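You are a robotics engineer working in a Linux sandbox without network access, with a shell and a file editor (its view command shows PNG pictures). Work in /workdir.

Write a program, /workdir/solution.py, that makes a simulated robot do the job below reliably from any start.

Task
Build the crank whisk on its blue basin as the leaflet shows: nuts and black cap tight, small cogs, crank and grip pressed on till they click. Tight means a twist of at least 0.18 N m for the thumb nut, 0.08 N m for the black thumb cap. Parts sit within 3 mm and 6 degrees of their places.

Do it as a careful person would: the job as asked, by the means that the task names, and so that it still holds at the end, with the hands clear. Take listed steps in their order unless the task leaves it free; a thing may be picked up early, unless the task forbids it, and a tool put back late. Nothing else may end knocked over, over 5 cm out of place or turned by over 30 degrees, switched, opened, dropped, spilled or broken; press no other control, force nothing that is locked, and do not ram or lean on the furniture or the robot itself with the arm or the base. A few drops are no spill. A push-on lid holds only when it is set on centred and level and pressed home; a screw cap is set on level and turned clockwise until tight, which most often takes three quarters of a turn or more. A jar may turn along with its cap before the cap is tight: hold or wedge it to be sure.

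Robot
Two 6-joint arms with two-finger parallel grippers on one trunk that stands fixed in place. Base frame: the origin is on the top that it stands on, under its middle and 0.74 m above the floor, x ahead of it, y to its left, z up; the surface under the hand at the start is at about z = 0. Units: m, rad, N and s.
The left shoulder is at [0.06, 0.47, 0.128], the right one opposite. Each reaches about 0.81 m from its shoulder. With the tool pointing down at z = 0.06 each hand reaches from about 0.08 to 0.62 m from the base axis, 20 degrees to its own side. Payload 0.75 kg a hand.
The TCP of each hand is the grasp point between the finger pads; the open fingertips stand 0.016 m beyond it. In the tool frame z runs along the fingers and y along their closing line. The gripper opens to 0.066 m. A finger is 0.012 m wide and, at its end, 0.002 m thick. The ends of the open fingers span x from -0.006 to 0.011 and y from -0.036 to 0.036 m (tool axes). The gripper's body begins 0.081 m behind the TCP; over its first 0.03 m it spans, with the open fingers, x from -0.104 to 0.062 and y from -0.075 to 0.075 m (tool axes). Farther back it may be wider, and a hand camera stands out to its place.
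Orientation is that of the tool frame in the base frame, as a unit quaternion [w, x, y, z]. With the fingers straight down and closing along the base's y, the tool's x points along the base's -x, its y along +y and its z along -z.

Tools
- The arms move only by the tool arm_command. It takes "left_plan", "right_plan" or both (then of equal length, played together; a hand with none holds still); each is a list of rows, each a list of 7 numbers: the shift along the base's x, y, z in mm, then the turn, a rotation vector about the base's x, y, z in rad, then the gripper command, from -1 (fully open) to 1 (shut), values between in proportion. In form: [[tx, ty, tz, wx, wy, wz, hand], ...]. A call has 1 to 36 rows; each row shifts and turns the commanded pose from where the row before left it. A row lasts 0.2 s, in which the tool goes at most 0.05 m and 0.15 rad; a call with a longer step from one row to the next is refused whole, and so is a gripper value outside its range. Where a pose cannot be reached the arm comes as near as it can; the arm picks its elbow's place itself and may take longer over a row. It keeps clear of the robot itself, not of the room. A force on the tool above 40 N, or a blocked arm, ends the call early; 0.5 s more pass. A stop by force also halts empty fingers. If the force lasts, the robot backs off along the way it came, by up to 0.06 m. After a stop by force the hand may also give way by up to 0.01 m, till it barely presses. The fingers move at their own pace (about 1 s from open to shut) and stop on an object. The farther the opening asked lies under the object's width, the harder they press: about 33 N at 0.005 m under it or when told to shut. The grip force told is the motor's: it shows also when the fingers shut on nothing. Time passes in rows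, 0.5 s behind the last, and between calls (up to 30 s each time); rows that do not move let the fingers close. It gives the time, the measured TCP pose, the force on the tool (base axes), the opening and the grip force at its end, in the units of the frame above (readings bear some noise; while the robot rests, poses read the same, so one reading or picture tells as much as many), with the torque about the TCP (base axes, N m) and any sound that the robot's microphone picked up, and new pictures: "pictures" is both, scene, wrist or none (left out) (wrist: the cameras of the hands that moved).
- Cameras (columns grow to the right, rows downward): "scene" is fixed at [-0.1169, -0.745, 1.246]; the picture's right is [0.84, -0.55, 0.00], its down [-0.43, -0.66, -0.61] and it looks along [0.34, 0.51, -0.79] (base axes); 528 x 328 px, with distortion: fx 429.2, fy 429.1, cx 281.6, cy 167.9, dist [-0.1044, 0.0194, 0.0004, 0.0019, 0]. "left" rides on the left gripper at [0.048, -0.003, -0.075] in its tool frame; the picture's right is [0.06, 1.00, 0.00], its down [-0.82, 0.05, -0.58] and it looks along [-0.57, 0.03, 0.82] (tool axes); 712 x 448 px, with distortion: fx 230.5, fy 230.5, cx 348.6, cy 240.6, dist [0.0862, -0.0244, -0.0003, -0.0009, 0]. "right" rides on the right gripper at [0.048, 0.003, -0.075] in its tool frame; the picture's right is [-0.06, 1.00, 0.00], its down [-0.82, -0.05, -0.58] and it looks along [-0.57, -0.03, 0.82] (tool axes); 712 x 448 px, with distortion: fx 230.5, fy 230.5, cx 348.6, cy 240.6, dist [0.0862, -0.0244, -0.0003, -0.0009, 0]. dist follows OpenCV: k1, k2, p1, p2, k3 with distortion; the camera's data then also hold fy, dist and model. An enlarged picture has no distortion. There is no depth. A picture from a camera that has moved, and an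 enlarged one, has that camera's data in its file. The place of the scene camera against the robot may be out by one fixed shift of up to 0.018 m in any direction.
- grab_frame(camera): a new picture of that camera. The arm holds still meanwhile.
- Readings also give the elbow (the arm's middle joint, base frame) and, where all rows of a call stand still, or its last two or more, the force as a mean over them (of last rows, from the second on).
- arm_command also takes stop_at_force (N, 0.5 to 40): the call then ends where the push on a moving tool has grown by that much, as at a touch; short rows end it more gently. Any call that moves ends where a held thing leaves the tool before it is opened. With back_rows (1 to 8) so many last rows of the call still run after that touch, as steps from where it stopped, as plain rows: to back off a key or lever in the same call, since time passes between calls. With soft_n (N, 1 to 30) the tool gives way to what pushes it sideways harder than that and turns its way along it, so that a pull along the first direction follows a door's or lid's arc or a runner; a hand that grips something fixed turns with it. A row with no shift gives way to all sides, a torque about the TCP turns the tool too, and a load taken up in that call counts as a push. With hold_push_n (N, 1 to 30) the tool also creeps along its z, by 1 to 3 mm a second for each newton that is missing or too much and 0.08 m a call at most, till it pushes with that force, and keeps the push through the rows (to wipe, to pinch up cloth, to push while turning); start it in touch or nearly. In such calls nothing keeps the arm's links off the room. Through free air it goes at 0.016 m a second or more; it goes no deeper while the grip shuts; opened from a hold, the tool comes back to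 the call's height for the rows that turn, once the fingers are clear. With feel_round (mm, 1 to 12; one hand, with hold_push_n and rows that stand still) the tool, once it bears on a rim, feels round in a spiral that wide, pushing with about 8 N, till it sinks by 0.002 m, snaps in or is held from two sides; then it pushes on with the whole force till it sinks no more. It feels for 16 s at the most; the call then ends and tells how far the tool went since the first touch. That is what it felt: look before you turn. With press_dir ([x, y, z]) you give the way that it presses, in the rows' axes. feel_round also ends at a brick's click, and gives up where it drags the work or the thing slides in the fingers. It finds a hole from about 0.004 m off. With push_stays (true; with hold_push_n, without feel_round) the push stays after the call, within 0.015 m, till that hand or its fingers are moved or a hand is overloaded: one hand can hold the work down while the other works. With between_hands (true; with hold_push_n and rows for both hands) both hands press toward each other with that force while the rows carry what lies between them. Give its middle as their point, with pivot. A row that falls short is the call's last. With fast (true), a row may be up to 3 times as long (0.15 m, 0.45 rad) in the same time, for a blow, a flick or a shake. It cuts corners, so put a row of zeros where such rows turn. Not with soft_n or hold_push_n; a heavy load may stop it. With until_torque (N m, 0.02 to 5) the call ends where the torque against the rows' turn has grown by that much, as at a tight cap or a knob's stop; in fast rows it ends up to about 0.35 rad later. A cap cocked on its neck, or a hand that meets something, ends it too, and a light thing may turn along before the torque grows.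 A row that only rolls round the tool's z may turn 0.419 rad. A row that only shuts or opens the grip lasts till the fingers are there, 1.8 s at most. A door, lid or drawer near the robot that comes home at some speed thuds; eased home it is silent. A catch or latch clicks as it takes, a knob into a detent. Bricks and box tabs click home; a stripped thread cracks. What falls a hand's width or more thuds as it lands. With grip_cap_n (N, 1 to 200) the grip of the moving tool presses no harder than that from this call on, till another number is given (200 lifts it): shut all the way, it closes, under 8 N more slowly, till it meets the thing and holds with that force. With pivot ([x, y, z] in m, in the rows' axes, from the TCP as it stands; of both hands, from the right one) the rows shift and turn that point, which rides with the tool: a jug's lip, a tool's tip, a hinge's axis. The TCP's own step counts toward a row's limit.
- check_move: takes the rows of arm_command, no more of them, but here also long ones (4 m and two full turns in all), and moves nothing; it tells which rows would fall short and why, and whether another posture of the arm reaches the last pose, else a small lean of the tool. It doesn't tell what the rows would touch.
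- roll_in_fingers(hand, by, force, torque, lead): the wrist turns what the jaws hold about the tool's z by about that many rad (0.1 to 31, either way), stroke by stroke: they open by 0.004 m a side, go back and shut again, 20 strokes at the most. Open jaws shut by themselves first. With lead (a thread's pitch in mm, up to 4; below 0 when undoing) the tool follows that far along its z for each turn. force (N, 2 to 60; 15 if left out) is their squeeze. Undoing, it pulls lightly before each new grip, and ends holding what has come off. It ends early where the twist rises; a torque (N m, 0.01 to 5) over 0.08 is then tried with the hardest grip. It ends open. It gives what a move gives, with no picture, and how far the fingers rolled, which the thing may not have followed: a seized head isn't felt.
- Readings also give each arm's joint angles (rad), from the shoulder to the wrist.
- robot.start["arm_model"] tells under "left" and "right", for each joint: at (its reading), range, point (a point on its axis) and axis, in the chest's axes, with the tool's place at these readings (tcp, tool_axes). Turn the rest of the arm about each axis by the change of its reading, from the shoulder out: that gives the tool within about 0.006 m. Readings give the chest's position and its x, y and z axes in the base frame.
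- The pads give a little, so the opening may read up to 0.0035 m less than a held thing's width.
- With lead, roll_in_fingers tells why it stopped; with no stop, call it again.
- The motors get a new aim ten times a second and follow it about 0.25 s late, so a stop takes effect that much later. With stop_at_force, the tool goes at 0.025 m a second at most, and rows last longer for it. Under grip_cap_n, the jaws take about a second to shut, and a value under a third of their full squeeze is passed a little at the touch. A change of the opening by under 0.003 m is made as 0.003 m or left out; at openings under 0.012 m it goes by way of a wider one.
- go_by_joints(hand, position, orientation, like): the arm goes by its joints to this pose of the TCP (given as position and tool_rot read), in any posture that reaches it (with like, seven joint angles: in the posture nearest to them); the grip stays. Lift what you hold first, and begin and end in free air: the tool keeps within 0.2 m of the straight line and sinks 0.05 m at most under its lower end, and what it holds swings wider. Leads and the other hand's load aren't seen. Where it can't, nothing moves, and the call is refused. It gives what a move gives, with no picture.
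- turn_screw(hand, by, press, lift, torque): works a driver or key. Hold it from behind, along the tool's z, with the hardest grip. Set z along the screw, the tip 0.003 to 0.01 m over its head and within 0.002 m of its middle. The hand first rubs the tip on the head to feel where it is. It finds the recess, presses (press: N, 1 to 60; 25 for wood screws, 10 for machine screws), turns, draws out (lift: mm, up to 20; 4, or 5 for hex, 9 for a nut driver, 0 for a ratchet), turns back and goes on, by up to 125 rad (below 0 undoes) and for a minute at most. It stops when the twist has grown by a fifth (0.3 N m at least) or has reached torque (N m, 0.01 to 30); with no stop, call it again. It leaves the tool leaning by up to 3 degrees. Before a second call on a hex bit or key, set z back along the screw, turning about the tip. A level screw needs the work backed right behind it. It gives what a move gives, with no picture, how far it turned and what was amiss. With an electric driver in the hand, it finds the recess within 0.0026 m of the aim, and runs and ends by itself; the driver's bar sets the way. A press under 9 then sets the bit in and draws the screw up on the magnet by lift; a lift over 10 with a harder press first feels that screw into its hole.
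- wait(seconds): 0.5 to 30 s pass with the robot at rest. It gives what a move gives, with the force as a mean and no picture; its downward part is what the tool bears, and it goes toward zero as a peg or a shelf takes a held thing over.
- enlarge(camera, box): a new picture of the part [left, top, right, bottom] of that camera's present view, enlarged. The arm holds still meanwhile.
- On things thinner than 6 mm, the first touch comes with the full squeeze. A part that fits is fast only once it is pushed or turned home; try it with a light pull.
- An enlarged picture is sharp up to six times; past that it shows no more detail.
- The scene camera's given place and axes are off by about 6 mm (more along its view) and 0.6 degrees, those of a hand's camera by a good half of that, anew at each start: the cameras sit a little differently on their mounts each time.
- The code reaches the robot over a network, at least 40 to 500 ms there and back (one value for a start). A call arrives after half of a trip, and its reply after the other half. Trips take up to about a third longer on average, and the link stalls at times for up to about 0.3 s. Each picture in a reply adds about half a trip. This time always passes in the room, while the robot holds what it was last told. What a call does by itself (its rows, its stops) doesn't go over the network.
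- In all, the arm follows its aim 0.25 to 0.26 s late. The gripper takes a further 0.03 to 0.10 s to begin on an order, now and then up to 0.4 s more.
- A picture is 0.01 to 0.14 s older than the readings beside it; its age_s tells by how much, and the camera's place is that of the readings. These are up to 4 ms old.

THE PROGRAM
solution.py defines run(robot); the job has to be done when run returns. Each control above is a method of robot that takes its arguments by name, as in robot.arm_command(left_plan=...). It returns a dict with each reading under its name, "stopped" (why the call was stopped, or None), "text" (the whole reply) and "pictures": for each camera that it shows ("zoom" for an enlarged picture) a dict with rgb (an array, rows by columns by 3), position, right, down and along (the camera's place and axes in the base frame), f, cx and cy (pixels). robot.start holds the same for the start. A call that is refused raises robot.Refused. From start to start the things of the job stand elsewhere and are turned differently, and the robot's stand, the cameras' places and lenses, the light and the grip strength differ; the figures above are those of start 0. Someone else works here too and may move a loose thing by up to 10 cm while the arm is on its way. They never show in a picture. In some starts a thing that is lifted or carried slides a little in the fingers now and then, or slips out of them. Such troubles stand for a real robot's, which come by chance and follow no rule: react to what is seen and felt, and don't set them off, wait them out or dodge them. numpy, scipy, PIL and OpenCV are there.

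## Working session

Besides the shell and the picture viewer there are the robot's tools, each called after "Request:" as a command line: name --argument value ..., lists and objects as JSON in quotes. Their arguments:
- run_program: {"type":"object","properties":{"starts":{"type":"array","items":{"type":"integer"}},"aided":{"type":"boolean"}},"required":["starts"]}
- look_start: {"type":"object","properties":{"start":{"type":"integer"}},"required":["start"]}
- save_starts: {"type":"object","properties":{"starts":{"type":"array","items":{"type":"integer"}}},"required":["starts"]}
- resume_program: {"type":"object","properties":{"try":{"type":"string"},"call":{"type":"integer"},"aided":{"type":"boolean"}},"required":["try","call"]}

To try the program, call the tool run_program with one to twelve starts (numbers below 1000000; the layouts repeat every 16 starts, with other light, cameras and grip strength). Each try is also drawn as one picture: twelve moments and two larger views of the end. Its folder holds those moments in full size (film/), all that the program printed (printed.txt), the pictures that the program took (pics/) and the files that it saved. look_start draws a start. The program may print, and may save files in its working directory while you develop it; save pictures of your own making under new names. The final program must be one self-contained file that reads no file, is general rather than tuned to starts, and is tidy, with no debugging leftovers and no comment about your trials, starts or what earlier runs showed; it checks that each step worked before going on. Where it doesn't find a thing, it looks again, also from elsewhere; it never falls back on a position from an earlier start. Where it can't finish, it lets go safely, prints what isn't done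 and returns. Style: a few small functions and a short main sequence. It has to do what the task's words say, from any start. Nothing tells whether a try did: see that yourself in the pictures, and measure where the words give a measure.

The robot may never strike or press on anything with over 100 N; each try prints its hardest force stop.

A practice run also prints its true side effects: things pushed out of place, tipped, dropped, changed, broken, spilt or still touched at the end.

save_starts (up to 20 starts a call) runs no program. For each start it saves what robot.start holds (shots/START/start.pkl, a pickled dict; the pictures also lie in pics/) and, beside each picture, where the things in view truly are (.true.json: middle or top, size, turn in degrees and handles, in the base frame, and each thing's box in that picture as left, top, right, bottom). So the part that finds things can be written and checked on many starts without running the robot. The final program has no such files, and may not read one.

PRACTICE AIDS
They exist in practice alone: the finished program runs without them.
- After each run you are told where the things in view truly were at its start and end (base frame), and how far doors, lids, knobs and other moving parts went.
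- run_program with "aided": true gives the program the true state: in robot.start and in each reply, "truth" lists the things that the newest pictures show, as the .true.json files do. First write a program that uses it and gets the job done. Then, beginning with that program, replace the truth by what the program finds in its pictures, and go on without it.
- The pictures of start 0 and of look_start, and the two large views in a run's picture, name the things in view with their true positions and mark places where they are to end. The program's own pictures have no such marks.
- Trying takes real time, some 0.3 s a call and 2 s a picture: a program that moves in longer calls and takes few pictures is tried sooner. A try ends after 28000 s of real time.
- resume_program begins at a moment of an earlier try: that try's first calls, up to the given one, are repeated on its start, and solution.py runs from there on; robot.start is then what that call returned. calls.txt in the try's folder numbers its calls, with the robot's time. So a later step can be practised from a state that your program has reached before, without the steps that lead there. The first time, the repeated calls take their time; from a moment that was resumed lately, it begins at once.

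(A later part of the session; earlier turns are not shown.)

Request:
run_program --starts '[324,325,326,327,328,329,330,331,332,333]'

```text
start 324: the program ran to its end; ended at 1991 s after 1397 calls; force stops 0; side effects: none; picture: runs/048_start324/film.png
truly, at the start (base frame, m): eared whisking basin middle [0.345, 0.0, 0.072], turned -90.0 degrees; whisk bridge middle [0.335, 0.3, 0.061], turned -90.0 degrees; wire beater middle [0.48, 0.208, 0.068], turned -153.0 degrees; wire beater middle [0.487, 0.342, 0.068], turned -55.0 degrees; splash guard middle [0.426, -0.268, 0.027], turned 100.0 degrees; splash guard middle [0.191, -0.214, 0.027], turned -104.0 degrees; drive cog middle [0.338, -0.237, 0.038], turned 146.0 degrees; cog housing middle [0.441, -0.474, 0.023], turned 7.0 degrees; small cog middle [0.192, -0.017, 0.022], turned -162.0 degrees; thumb nut middle [0.31, -0.145, 0.02], turned 4.0 degrees; small cog middle [0.395, -0.158, 0.022], turned -128.0 degrees; thumb nut middle [0.273, 0.249, 0.02], turned 59.0 degrees; crank arm middle [0.321, -0.319, 0.027], turned 115.0 degrees; black thumb cap middle [0.233, 0.055, 0.021], turned -47.0 degrees; crank grip middle [0.228, -0.334, 0.024], turned 90.0 degrees; whisk board middle [0.345, 0.0, 0.016], turned -90.0 degrees
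truly, at the end (base frame, m): eared whisking basin middle [0.349, -0.002, 0.072], turned -95.0 degrees; whisk bridge middle [0.35, -0.001, 0.144], turned 85.0 degrees; wire beater middle [0.347, -0.035, 0.08], turned 173.0 degrees; wire beater middle [0.352, 0.033, 0.08], turned -109.0 degrees; splash guard middle [0.405, -0.006, 0.115], turned -94.0 degrees; splash guard middle [0.296, 0.002, 0.115], turned 85.0 degrees; drive cog middle [0.349, -0.002, 0.143], turned -165.0 degrees; cog housing middle [0.349, -0.002, 0.131], turned 85.0 degrees; thumb nut middle [0.341, -0.098, 0.125], turned 22.0 degrees; small cog middle [0.347, -0.035, 0.128], turned -111.0 degrees; thumb nut middle [0.357, 0.095, 0.125], turned 13.0 degrees; crank arm middle [0.348, -0.027, 0.172], turned -94.0 degrees; black thumb cap middle [0.35, -0.001, 0.179], turned -124.0 degrees; crank grip middle [0.345, -0.057, 0.185], turned -57.0 degrees
Mishap: the whisk is not where it was.
The whisk is built.

start 325: the program ran to its end; ended at 2111 s after 1418 calls; force stops 0; side effects: none; picture: runs/048_start325/film.png
truly, at the start (base frame, m): eared whisking basin middle [0.345, 0.0, 0.072], turned -90.0 degrees; whisk bridge middle [0.335, 0.3, 0.061], turned -90.0 degrees; wire beater middle [0.488, 0.065, 0.068], turned -14.0 degrees; wire beater middle [0.469, 0.394, 0.068], turned -90.0 degrees; splash guard middle [0.457, -0.225, 0.027], turned -90.0 degrees; splash guard middle [0.378, -0.252, 0.027], turned 94.0 degrees; drive cog middle [0.274, -0.279, 0.038], turned 118.0 degrees; cog housing middle [0.284, -0.431, 0.026], turned -120.0 degrees; small cog middle [0.203, 0.077, 0.022], turned -60.0 degrees; thumb nut middle [0.184, 0.136, 0.02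], turned -35.0 degrees; small cog middle [0.453, -0.474, 0.01], turned -29.0 degrees; thumb nut middle [0.184, 0.327, 0.02], turned 113.0 degrees; crank arm middle [0.192, -0.246, 0.027], turned 118.0 degrees; black thumb cap middle [0.533, 0.277, 0.013], turned 98.0 degrees; crank grip middle [0.198, -0.129, 0.025], turned -52.0 degrees; whisk board middle [0.345, 0.0, 0.016], turned -90.0 degrees
truly, at the end (base frame, m): eared whisking basin middle [0.347, 0.0, 0.072], turned -89.0 degrees; whisk bridge middle [0.348, 0.001, 0.144], turned 91.0 degrees; wire beater middle [0.348, -0.034, 0.08], turned -28.0 degrees; wire beater middle [0.347, 0.034, 0.08], turned -135.0 degrees; splash guard middle [0.401, 0.002, 0.115], turned -89.0 degrees; splash guard middle [0.292, -0.001, 0.115], turned 91.0 degrees; drive cog middle [0.348, 0.001, 0.143], turned -153.0 degrees; cog housing middle [0.348, 0.0, 0.131], turned 91.0 degrees; small cog middle [0.347, 0.034, 0.128], turned 171.0 degrees; thumb nut middle [0.345, 0.097, 0.125], turned -36.0 degrees; small cog middle [0.348, -0.034, 0.128], turned 104.0 degrees; thumb nut middle [0.349, -0.097, 0.125], turned -103.0 degrees; crank arm middle [0.348, -0.025, 0.172], turned -89.0 degrees; black thumb cap middle [0.348, 0.001, 0.179], turned -108.0 degrees; crank grip middle [0.349, -0.055, 0.185], turned 169.0 degrees
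The whisk is built.

start 326: the program ran to its end; ended at 2097 s after 1549 calls; force stops 1, the hardest at 40 N; side effects: none; picture: runs/048_start326/film.png
truly, at the start (base frame, m): eared whisking basin middle [0.345, 0.0, 0.072], turned -90.0 degrees; whisk bridge middle [0.335, 0.3, 0.061], turned -90.0 degrees; wire beater middle [0.502, 0.123, 0.068], turned 37.0 degrees; wire beater middle [0.417, 0.39, 0.068], turned 62.0 degrees; splash guard middle [0.457, -0.225, 0.027], turned -90.0 degrees; splash guard middle [0.346, -0.253, 0.027], turned -95.0 degrees; drive cog middle [0.403, -0.484, 0.031], turned -39.0 degrees; cog housing middle [0.359, -0.394, 0.026], turned 12.0 degrees; small cog middle [0.232, 0.015, 0.022], turned 140.0 degrees; thumb nut middle [0.192, 0.082, 0.02], turned -151.0 degrees; small cog middle [0.491, -0.378, 0.022], turned -169.0 degrees; thumb nut middle [0.425, 0.21, 0.02], turned -42.0 degrees; crank arm middle [0.2, -0.218, 0.027], turned 135.0 degrees; black thumb cap middle [0.209, 0.429, 0.021], turned -58.0 degrees; crank grip middle [0.293, -0.279, 0.024], turned -20.0 degrees; whisk board middle [0.345, 0.0, 0.016], turned -90.0 degrees
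truly, at the end (base frame, m): eared whisking basin middle [0.348, -0.004, 0.072], turned -89.0 degrees; whisk bridge middle [0.347, -0.004, 0.144], turned -89.0 degrees; wire beater middle [0.348, 0.03, 0.08], turned 14.0 degrees; wire beater middle [0.348, -0.038, 0.08], turned 16.0 degrees; splash guard middle [0.293, -0.003, 0.115], turned 90.0 degrees; splash guard middle [0.401, -0.003, 0.115], turned -89.0 degrees; drive cog middle [0.347, -0.004, 0.143], turned 105.0 degrees; cog housing middle [0.347, -0.003, 0.131], turned -90.0 degrees; small cog middle [0.348, 0.03, 0.128], turned -9.0 degrees; thumb nut middle [0.347, 0.093, 0.125], turned -116.0 degrees; small cog middle [0.348, -0.038, 0.128], turned 15.0 degrees; thumb nut middle [0.349, -0.101, 0.125], turned -78.0 degrees; crank arm middle [0.347, -0.029, 0.172], turned -90.0 degrees; black thumb cap middle [0.347, -0.004, 0.179], turned 157.0 degrees; crank grip middle [0.347, -0.06, 0.185], turned -164.0 degrees
Mishap: the guard has slipped.
Mishap: the guard is not where it was.
The whisk is built.

start 327: the program ran to its end; ended at 1784 s after 1240 calls; force stops 0; side effects: none; picture: runs/048_start327/film.png
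truly, at the start (base frame, m): eared whisking basin middle [0.345, -0.05, 0.072], turned -90.0 degrees; whisk bridge middle [0.335, 0.25, 0.061], turned -90.0 degrees; wire beater middle [0.478, 0.159, 0.068], turned 37.0 degrees; wire beater middle [0.184, 0.149, 0.068], turned -2.0 degrees; splash guard middle [0.426, -0.304, 0.027], turned -4.0 degrees; splash guard middle [0.24, -0.514, 0.026], turned 25.0 degrees; drive cog middle [0.189, -0.209, 0.038], turned -177.0 degrees; cog housing middle [0.455, -0.44, 0.026], turned -90.0 degrees; small cog middle [0.299, -0.197, 0.022], turned 151.0 degrees; thumb nut middle [0.519, 0.25, 0.012], turned 104.0 degrees; small cog middle [0.169, -0.317, 0.016], turned -164.0 degrees; thumb nut middle [0.22, 0.367, 0.02], turned -123.0 degrees; crank arm middle [0.304, -0.321, 0.027], turned -65.0 degrees; black thumb cap middle [0.403, 0.328, 0.021], turned -110.0 degrees; crank grip middle [0.313, -0.419, 0.024], turned -62.0 degrees; whisk board middle [0.345, -0.05, 0.016], turned -90.0 degrees
truly, at the end (base frame, m): eared whisking basin middle [0.345, -0.051, 0.072], turned -91.0 degrees; whisk bridge middle [0.345, -0.05, 0.144], turned 89.0 degrees; wire beater middle [0.345, -0.017, 0.08], turned 14.0 degrees; wire beater middle [0.344, -0.085, 0.08], turned -3.0 degrees; splash guard middle [0.399, -0.051, 0.115], turned -91.0 degrees; splash guard middle [0.291, -0.051, 0.115], turned 89.0 degrees; drive cog middle [0.345, -0.05, 0.143], turned 174.0 degrees; cog housing middle [0.345, -0.05, 0.131], turned -91.0 degrees; small cog middle [0.345, -0.017, 0.128], turned -111.0 degrees; thumb nut middle [0.346, 0.046, 0.125], turned 7.0 degrees; thumb nut middle [0.343, -0.148, 0.125], turned 53.0 degrees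; crank arm middle [0.346, -0.076, 0.172], turned -89.0 degrees; black thumb cap middle [0.345, -0.05, 0.179], turned -46.0 degrees; crank grip middle [0.346, -0.107, 0.185], turned -124.0 degrees
The whisk is built.

start 328: the program ran to its end; ended at 1767 s after 1487 calls; force stops 0; side effects: none; picture: runs/048_start328/film.png
truly, at the start (base frame, m): eared whisking basin middle [0.345, 0.0, 0.072], turned -90.0 degrees; whisk bridge middle [0.335, 0.3, 0.061], turned -90.0 degrees; wire beater middle [0.493, 0.021, 0.068], turned 142.0 degrees; wire beater middle [0.445, 0.377, 0.068], turned -23.0 degrees; splash guard middle [0.464, -0.265, 0.027], turned 80.0 degrees; splash guard middle [0.367, -0.225, 0.027], turned -90.0 degrees; drive cog middle [0.293, -0.158, 0.038], turned -9.0 degrees; cog housing middle [0.462, -0.474, 0.024], turned -85.0 degrees; small cog middle [0.154, -0.219, 0.013], turned 90.0 degrees; thumb nut middle [0.183, 0.371, 0.02], turned -151.0 degrees; small cog middle [0.207, -0.263, 0.022], turned 162.0 degrees; thumb nut middle [0.216, 0.232, 0.02], turned -136.0 degrees; crank arm middle [0.372, -0.413, 0.027], turned -140.0 degrees; black thumb cap middle [0.185, 0.286, 0.021], turned -109.0 degrees; crank grip middle [0.291, -0.433, 0.024], turned -57.0 degrees; whisk board middle [0.345, 0.0, 0.016], turned -90.0 degrees
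truly, at the end (base frame, m): eared whisking basin middle [0.346, -0.001, 0.072], turned -89.0 degrees; whisk bridge middle [0.346, -0.001, 0.144], turned -89.0 degrees; wire beater middle [0.346, 0.033, 0.08], turned 134.0 degrees; wire beater middle [0.346, -0.035, 0.08], turned -74.0 degrees; splash guard middle [0.292, -0.002, 0.115], turned 90.0 degrees; splash guard middle [0.401, 0.0, 0.115], turned -89.0 degrees; drive cog middle [0.346, -0.001, 0.143], turned -44.0 degrees; cog housing middle [0.347, -0.001, 0.131], turned 91.0 degrees; thumb nut middle [0.347, -0.098, 0.125], turned -39.0 degrees; thumb nut middle [0.345, 0.096, 0.125], turned -174.0 degrees; crank arm middle [0.347, -0.027, 0.172], turned -87.0 degrees; black thumb cap middle [0.346, -0.001, 0.179], turned 59.0 degrees; crank grip middle [0.349, -0.057, 0.185], turned -123.0 degrees; whisk leaflet middle [0.625, -0.321, 0.133], turned -91.0 degrees
Mishap: the small cog is not well in the hand.
Mishap: the guard is not where it was.
The whisk is built.

start 329: the program ran to its end; ended at 1653 s after 1317 calls; force stops 0; side effects: none; picture: runs/048_start329/film.png
truly, at the start (base frame, m): eared whisking basin middle [0.347, -0.013, 0.072], turned -90.0 degrees; whisk bridge middle [0.336, 0.286, 0.061], turned -90.0 degrees; wire beater middle [0.48, 0.149, 0.068], turned -43.0 degrees; wire beater middle [0.478, 0.277, 0.068], turned 150.0 degrees; splash guard middle [0.459, -0.238, 0.027], turned -90.0 degrees; splash guard middle [0.375, -0.283, 0.027], turned 101.0 degrees; drive cog middle [0.279, -0.332, 0.038], turned -63.0 degrees; cog housing middle [0.333, -0.445, 0.026], turned 154.0 degrees; small cog middle [0.234, -0.044, 0.022], turned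 178.0 degrees; thumb nut middle [0.167, -0.035, 0.013], turned 88.0 degrees; small cog middle [0.483, -0.396, 0.022], turned -121.0 degrees; thumb nut middle [0.233, 0.408, 0.02], turned -180.0 degrees; black thumb cap middle [0.187, 0.272, 0.021], turned -81.0 degrees; crank grip middle [0.231, -0.157, 0.024], turned -105.0 degrees; whisk board middle [0.347, -0.013, 0.016], turned -90.0 degrees; whisk leaflet middle [0.625, -0.27, 0.133], turned -90.0 degrees
truly, at the end (base frame, m): eared whisking basin middle [0.353, -0.017, 0.072], turned -92.0 degrees; whisk bridge middle [0.354, -0.016, 0.144], turned 88.0 degrees; wire beater middle [0.351, -0.051, 0.08], turned -77.0 degrees; wire beater middle [0.354, 0.017, 0.08], turned 118.0 degrees; splash guard middle [0.298, -0.015, 0.115], turned 87.0 degrees; splash guard middle [0.408, -0.019, 0.115], turned -92.0 degrees; drive cog middle [0.353, -0.016, 0.143], turned -151.0 degrees; cog housing middle [0.353, -0.015, 0.131], turned 87.0 degrees; small cog middle [0.354, 0.017, 0.128], turned 44.0 degrees; thumb nut middle [0.349, -0.114, 0.125], turned -87.0 degrees; thumb nut middle [0.357, 0.08, 0.125], turned -117.0 degrees; crank arm middle [0.352, -0.042, 0.172], turned -94.0 degrees; black thumb cap middle [0.354, -0.016, 0.179], turned -178.0 degrees; crank grip middle [0.35, -0.072, 0.185], turned -68.0 degrees
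The whisk is built.

start 330: the program ran to its end; ended at 1910 s after 1441 calls; force stops 1, the hardest at 40 N; side effects: none; picture: runs/048_start330/film.png
truly, at the start (base frame, m): eared whisking basin middle [0.345, 0.0, 0.072], turned -90.0 degrees; whisk bridge middle [0.335, 0.3, 0.061], turned -90.0 degrees; wire beater middle [0.488, 0.139, 0.068], turned -26.0 degrees; wire beater middle [0.601, 0.282, 0.022], turned 70.0 degrees; splash guard middle [0.457, -0.225, 0.027], turned -90.0 degrees; splash guard middle [0.367, -0.225, 0.027], turned -90.0 degrees; drive cog middle [0.197, -0.171, 0.038], turned -103.0 degrees; cog housing middle [0.253, -0.241, 0.026], turned -173.0 degrees; small cog middle [0.431, -0.349, 0.022], turned -38.0 degrees; thumb nut middle [0.202, 0.286, 0.02], turned 52.0 degrees; small cog middle [0.22, -0.356, 0.022], turned -128.0 degrees; thumb nut middle [0.189, 0.032, 0.02], turned 76.0 degrees; crank arm middle [0.407, -0.447, 0.027], turned 11.0 degrees; black thumb cap middle [0.234, 0.397, 0.021], turned -172.0 degrees; crank grip middle [0.315, -0.375, 0.024], turned -173.0 degrees; whisk board middle [0.345, 0.0, 0.016], turned -90.0 degrees
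truly, at the end (base frame, m): eared whisking basin middle [0.347, -0.001, 0.072], turned -91.0 degrees; whisk bridge middle [0.348, -0.002, 0.144], turned -91.0 degrees; wire beater middle [0.347, -0.036, 0.08], turned -50.0 degrees; wire beater middle [0.347, 0.032, 0.08], turned 136.0 degrees; splash guard middle [0.293, -0.001, 0.115], turned 89.0 degrees; splash guard middle [0.403, -0.002, 0.115], turned -90.0 degrees; drive cog middle [0.347, -0.002, 0.143], turned -147.0 degrees; cog housing middle [0.347, -0.003, 0.131], turned 90.0 degrees; small cog middle [0.347, 0.032, 0.128], turned 170.0 degrees; thumb nut middle [0.346, -0.098, 0.125], turned -127.0 degrees; thumb nut middle [0.348, 0.096, 0.125], turned 18.0 degrees; crank arm middle [0.347, -0.028, 0.172], turned -91.0 degrees; black thumb cap middle [0.348, -0.002, 0.179], turned 2.0 degrees; crank grip middle [0.346, -0.058, 0.185], turned -110.0 degrees
The whisk is built.

start 331: the program ran to its end; ended at 1707 s after 1377 calls; force stops 1, the hardest at 40 N; side effects: none; picture: runs/048_start331/film.png
truly, at the start (base frame, m): eared whisking basin middle [0.345, 0.0, 0.072], turned -90.0 degrees; whisk bridge middle [0.335, 0.3, 0.061], turned -90.0 degrees; wire beater middle [0.508, 0.133, 0.068], turned 120.0 degrees; wire beater middle [0.419, 0.278, 0.068], turned -122.0 degrees; splash guard middle [0.457, -0.225, 0.027], turned -90.0 degrees; splash guard middle [0.367, -0.225, 0.027], turned -90.0 degrees; drive cog middle [0.239, -0.16, 0.038], turned 132.0 degrees; cog housing middle [0.303, -0.39, 0.026], turned 68.0 degrees; small cog middle [0.239, -0.015, 0.022], turned -180.0 degrees; thumb nut middle [0.223, 0.077, 0.02], turned 79.0 degrees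; small cog middle [0.191, -0.024, 0.022], turned 15.0 degrees; thumb nut middle [0.193, 0.188, 0.02], turned 57.0 degrees; crank arm middle [0.183, -0.24, 0.027], turned -97.0 degrees; black thumb cap middle [0.314, 0.158, 0.021], turned -67.0 degrees; crank grip middle [0.397, -0.415, 0.025], turned 21.0 degrees; whisk board middle [0.345, 0.0, 0.016], turned -90.0 degrees
truly, at the end (base frame, m): eared whisking basin middle [0.345, 0.001, 0.072], turned -89.0 degrees; whisk bridge middle [0.346, 0.0, 0.144], turned -89.0 degrees; wire beater middle [0.346, -0.033, 0.08], turned 110.0 degrees; wire beater middle [0.345, 0.035, 0.08], turned -149.0 degrees; splash guard middle [0.401, 0.002, 0.115], turned -89.0 degrees; splash guard middle [0.291, 0.001, 0.115], turned 90.0 degrees; drive cog middle [0.346, 0.0, 0.143], turned 87.0 degrees; cog housing middle [0.345, 0.001, 0.131], turned -89.0 degrees; small cog middle [0.345, 0.035, 0.128], turned 58.0 degrees; thumb nut middle [0.347, -0.096, 0.125], turned -66.0 degrees; thumb nut middle [0.344, 0.098, 0.125], turned 56.0 degrees; crank arm middle [0.347, -0.025, 0.172], turned -87.0 degrees; black thumb cap middle [0.346, 0.0, 0.179], turned -42.0 degrees; crank grip middle [0.348, -0.056, 0.185], turned -55.0 degrees
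The whisk is built.

start 332: the program ran to its end; ended at 1655 s after 1303 calls; force stops 0; side effects: none; picture: runs/048_start332/film.png
truly, at the start (base frame, m): eared whisking basin middle [0.345, -0.05, 0.072], turned -90.0 degrees; whisk bridge middle [0.335, 0.25, 0.061], turned -90.0 degrees; wire beater middle [0.44, 0.15, 0.068], turned -90.0 degrees; wire beater middle [0.26, 0.144, 0.068], turned -97.0 degrees; splash guard middle [0.457, -0.275, 0.027], turned -90.0 degrees; splash guard middle [0.367, -0.275, 0.027], turned -90.0 degrees; drive cog middle [0.301, -0.352, 0.038], turned -5.0 degrees; cog housing middle [0.311, -0.497, 0.026], turned 158.0 degrees; small cog middle [0.217, -0.093, 0.022], turned -50.0 degrees; thumb nut middle [0.154, -0.003, 0.013], turned -80.0 degrees; small cog middle [0.218, -0.292, 0.022], turned -55.0 degrees; thumb nut middle [0.452, 0.263, 0.02], turned -16.0 degrees; crank arm middle [0.322, -0.408, 0.027], turned -177.0 degrees; black thumb cap middle [0.256, 0.356, 0.021], turned 65.0 degrees; crank grip middle [0.17, -0.206, 0.019], turned 167.0 degrees; whisk leaflet middle [0.63, -0.336, 0.133], turned -89.0 degrees
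truly, at the end (base frame, m): eared whisking basin middle [0.344, -0.049, 0.072], turned -90.0 degrees; whisk bridge middle [0.345, -0.05, 0.144], turned 90.0 degrees; wire beater middle [0.344, -0.015, 0.08], turned -118.0 degrees; wire beater middle [0.344, -0.084, 0.08], turned -92.0 degrees; splash guard middle [0.289, -0.049, 0.115], turned 90.0 degrees; splash guard middle [0.399, -0.048, 0.115], turned -89.0 degrees; drive cog middle [0.344, -0.05, 0.143], turned -56.0 degrees; cog housing middle [0.344, -0.049, 0.131], turned 90.0 degrees; thumb nut middle [0.344, -0.146, 0.125], turned -116.0 degrees; thumb nut middle [0.343, 0.048, 0.125], turned -120.0 degrees; crank arm middle [0.344, -0.076, 0.172], turned -92.0 degrees; black thumb cap middle [0.345, -0.05, 0.179], turned 150.0 degrees; crank grip middle [0.343, -0.106, 0.185], turned -58.0 degrees; whisk leaflet middle [0.63, -0.336, 0.133], turned -89.0 degrees
The whisk is built.

start 333: the program ran to its end; ended at 2186 s after 1470 calls; force stops 0; side effects: none; picture: runs/048_start333/film.png
truly, at the start (base frame, m): eared whisking basin middle [0.345, -0.05, 0.072], turned -90.0 degrees; whisk bridge middle [0.335, 0.25, 0.061], turned -90.0 degrees; wire beater middle [0.48, 0.033, 0.068], turned -112.0 degrees; wire beater middle [0.458, 0.205, 0.068], turned -79.0 degrees; splash guard middle [0.457, -0.275, 0.027], turned -90.0 degrees; splash guard middle [0.367, -0.275, 0.027], turned -90.0 degrees; drive cog middle [0.199, -0.289, 0.038], turned -93.0 degrees; cog housing middle [0.448, -0.402, 0.026], turned 169.0 degrees; small cog middle [0.254, -0.524, 0.01], turned 171.0 degrees; thumb nut middle [0.196, 0.151, 0.02], turned 33.0 degrees; small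 cog middle [0.184, -0.1, 0.022], turned -22.0 degrees; thumb nut middle [0.202, 0.242, 0.02], turned -172.0 degrees; crank arm middle [0.347, -0.487, 0.027], turned 6.0 degrees; black thumb cap middle [0.216, -0.05, 0.021], turned -88.0 degrees; crank grip middle [0.516, -0.562, 0.012], turned -96.0 degrees; whisk board middle [0.345, -0.05, 0.016], turned -90.0 degrees
truly, at the end (base frame, m): eared whisking basin middle [0.345, -0.053, 0.072], turned -88.0 degrees; whisk bridge middle [0.345, -0.052, 0.144], turned 92.0 degrees; wire beater middle [0.346, -0.087, 0.08], turned -120.0 degrees; wire beater middle [0.344, -0.019, 0.08], turned -106.0 degrees; splash guard middle [0.291, -0.056, 0.115], turned 93.0 degrees; splash guard middle [0.401, -0.051, 0.115], turned -88.0 degrees; drive cog middle [0.345, -0.053, 0.143], turned 147.0 degrees; cog housing middle [0.346, -0.053, 0.131], turned -87.0 degrees; thumb nut middle [0.349, -0.15, 0.125], turned -139.0 degrees; small cog middle [0.344, -0.019, 0.128], turned -134.0 degrees; thumb nut middle [0.341, 0.044, 0.125], turned 103.0 degrees; crank arm middle [0.347, -0.078, 0.172], turned -86.0 degrees; black thumb cap middle [0.345, -0.052, 0.179], turned 78.0 degrees; crank grip middle [0.349, -0.109, 0.185], turned 118.0 degrees; whisk leaflet middle [0.629, -0.324, 0.133], turned -89.0 degrees
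Mishap: no grip is to be found.
The whisk is built.
```

```bash
cd /workdir; cmp solution.py old/ctx10/solution_c.py && cmp solution.py runs/048_start333/solution.py && echo same; python - <<'EOF'
import numpy as np
# basin x,y,yaw | guards | housing | grip | nuts | crank yaw   (mm, from the end reports)
R = {
324: ((349,-2,-95),[(405,-6),(296,2)],(349,-2),(345,-57),[(341,-98),(357,95)],-94),
325: ((347,0,-89),[(401,2),(292,-1)],(348,0),(349,-55),[(345,97),(349,-97)],-89),
326: ((348,-4,-89),[(293,-3),(401,-3)],(347,-3),(347,-60),[(347,93),(349,-101)],-90),
327: ((345,-51,-91),[(399,-51),(291,-51)],(345,-50),(346,-107),[(346,46),(343,-148)],-89),
328: ((346,-1,-89),[(292,-2),(401,0)],(347,-1),(349,-57),[(347,-98),(345,96)],-87),
329: ((353,-17,-92),[(298,-15),(408,-19)],(353,-15),(350,-72),[(349,-114),(357,80)],-94),
330: ((347,-1,-91),[(293,-1),(403,-2)],(347,-3),(346,-58),[(346,-98),(348,96)],-91),
331: ((345,1,-89),[(401,2),(291,1)],(345,1),(348,-56),[(347,-96),(344,98)],-87),
332: ((344,-49,-90),[(289,-49),(399,-48)],(344,-49),(343,-106),[(344,-146),(343,48)],-92),
333: ((345,-53,-88),[(291,-56),(401,-51)],(346,-53),(349,-109),[(349,-150),(341,44)],-86)}
for s,((x,y,a),g,h,gr,n,c) in R.items():
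    t=np.radians(a+90); M=np.array([[np.cos(t),np.sin(t)],[-np.sin(t),np.cos(t)]]); L=lambda p:M@(np.array(p)-[x,y]); N=np.linalg.norm
    print(s,'guards',[round(N(abs(L(p))-[54.5,0]),1) for p in g],'housing',round(N(L(h)),1),'grip',round(N(L(gr)-[0,-56]),1),'nuts',[round(N(abs(L(p))-[0,97]),1) for p in n],'crank deg',c-a)
EOF
for s in 326 330 331; do echo $s; grep -n -i "force\|stop" runs/048_start$s/calls.txt | head -3; done; tail -n 12 runs/048_start333/printed.txt
```

```text
same
324 guards [np.float64(1.9), np.float64(1.5)] housing 0.0 grip 1.2 nuts [np.float64(0.8), np.float64(0.6)] crank deg 1
325 guards [np.float64(1.2), np.float64(0.5)] housing 1.0 grip 1.4 nuts [np.float64(0.3), np.float64(0.3)] crank deg 0
326 guards [np.float64(2.0), np.float64(1.5)] housing 1.4 grip 2.0 nuts [np.float64(0.7), np.float64(0.7)] crank deg -1
327 guards [np.float64(1.1), np.float64(1.1)] housing 1.0 grip 2.0 nuts [np.float64(0.7), np.float64(0.3)] crank deg 2
328 guards [np.float64(0.5), np.float64(0.5)] housing 1.0 grip 2.0 nuts [np.float64(0.7), np.float64(0.7)] crank deg 2
329 guards [np.float64(0.5), np.float64(0.5)] housing 2.0 grip 1.4 nuts [np.float64(0.6), np.float64(0.6)] crank deg -2
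330 guards [np.float64(1.1), np.float64(1.5)] housing 2.0 grip 1.0 nuts [np.float64(0.7), np.float64(0.7)] crank deg 0
331 guards [np.float64(1.5), np.float64(1.1)] housing 0.0 grip 2.3 nuts [np.float64(0.3), np.float64(0.7)] crank deg 2
332 guards [np.float64(0.5), np.float64(1.1)] housing 0.0 grip 1.4 nuts [np.float64(0.0), np.float64(1.0)] crank deg -2
333 guards [np.float64(1.2), np.float64(1.5)] housing 1.0 grip 2.0 nuts [np.float64(0.6), np.float64(0.6)] crank deg 2
326
330
331
Mishap: no grip is to be found.
The whisk is built.
```

View /workdir/runs/048_start332/film.png

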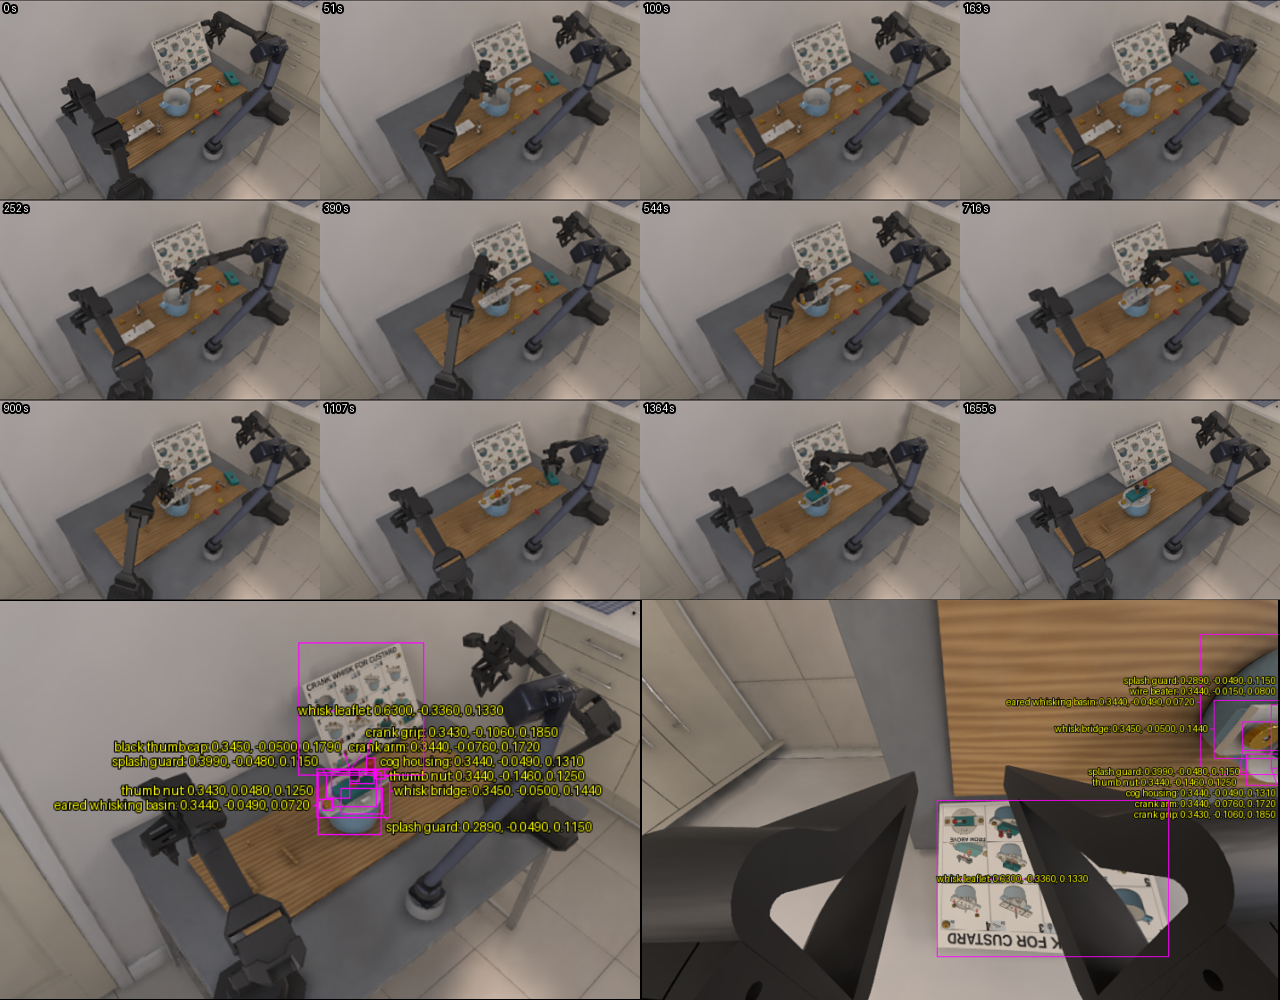

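```bash
cd /workdir && cmp solution.py old/ctx10/solution_c.py && echo "identical to the tried version" && python3 -m py_compile solution.py && wc -l solution.py && grep -nE "open\(|pickle|truth|imwrite|np\.save|np\.load" solution.py || true
```

```text
identical to the tried version
1711 solution.py
```

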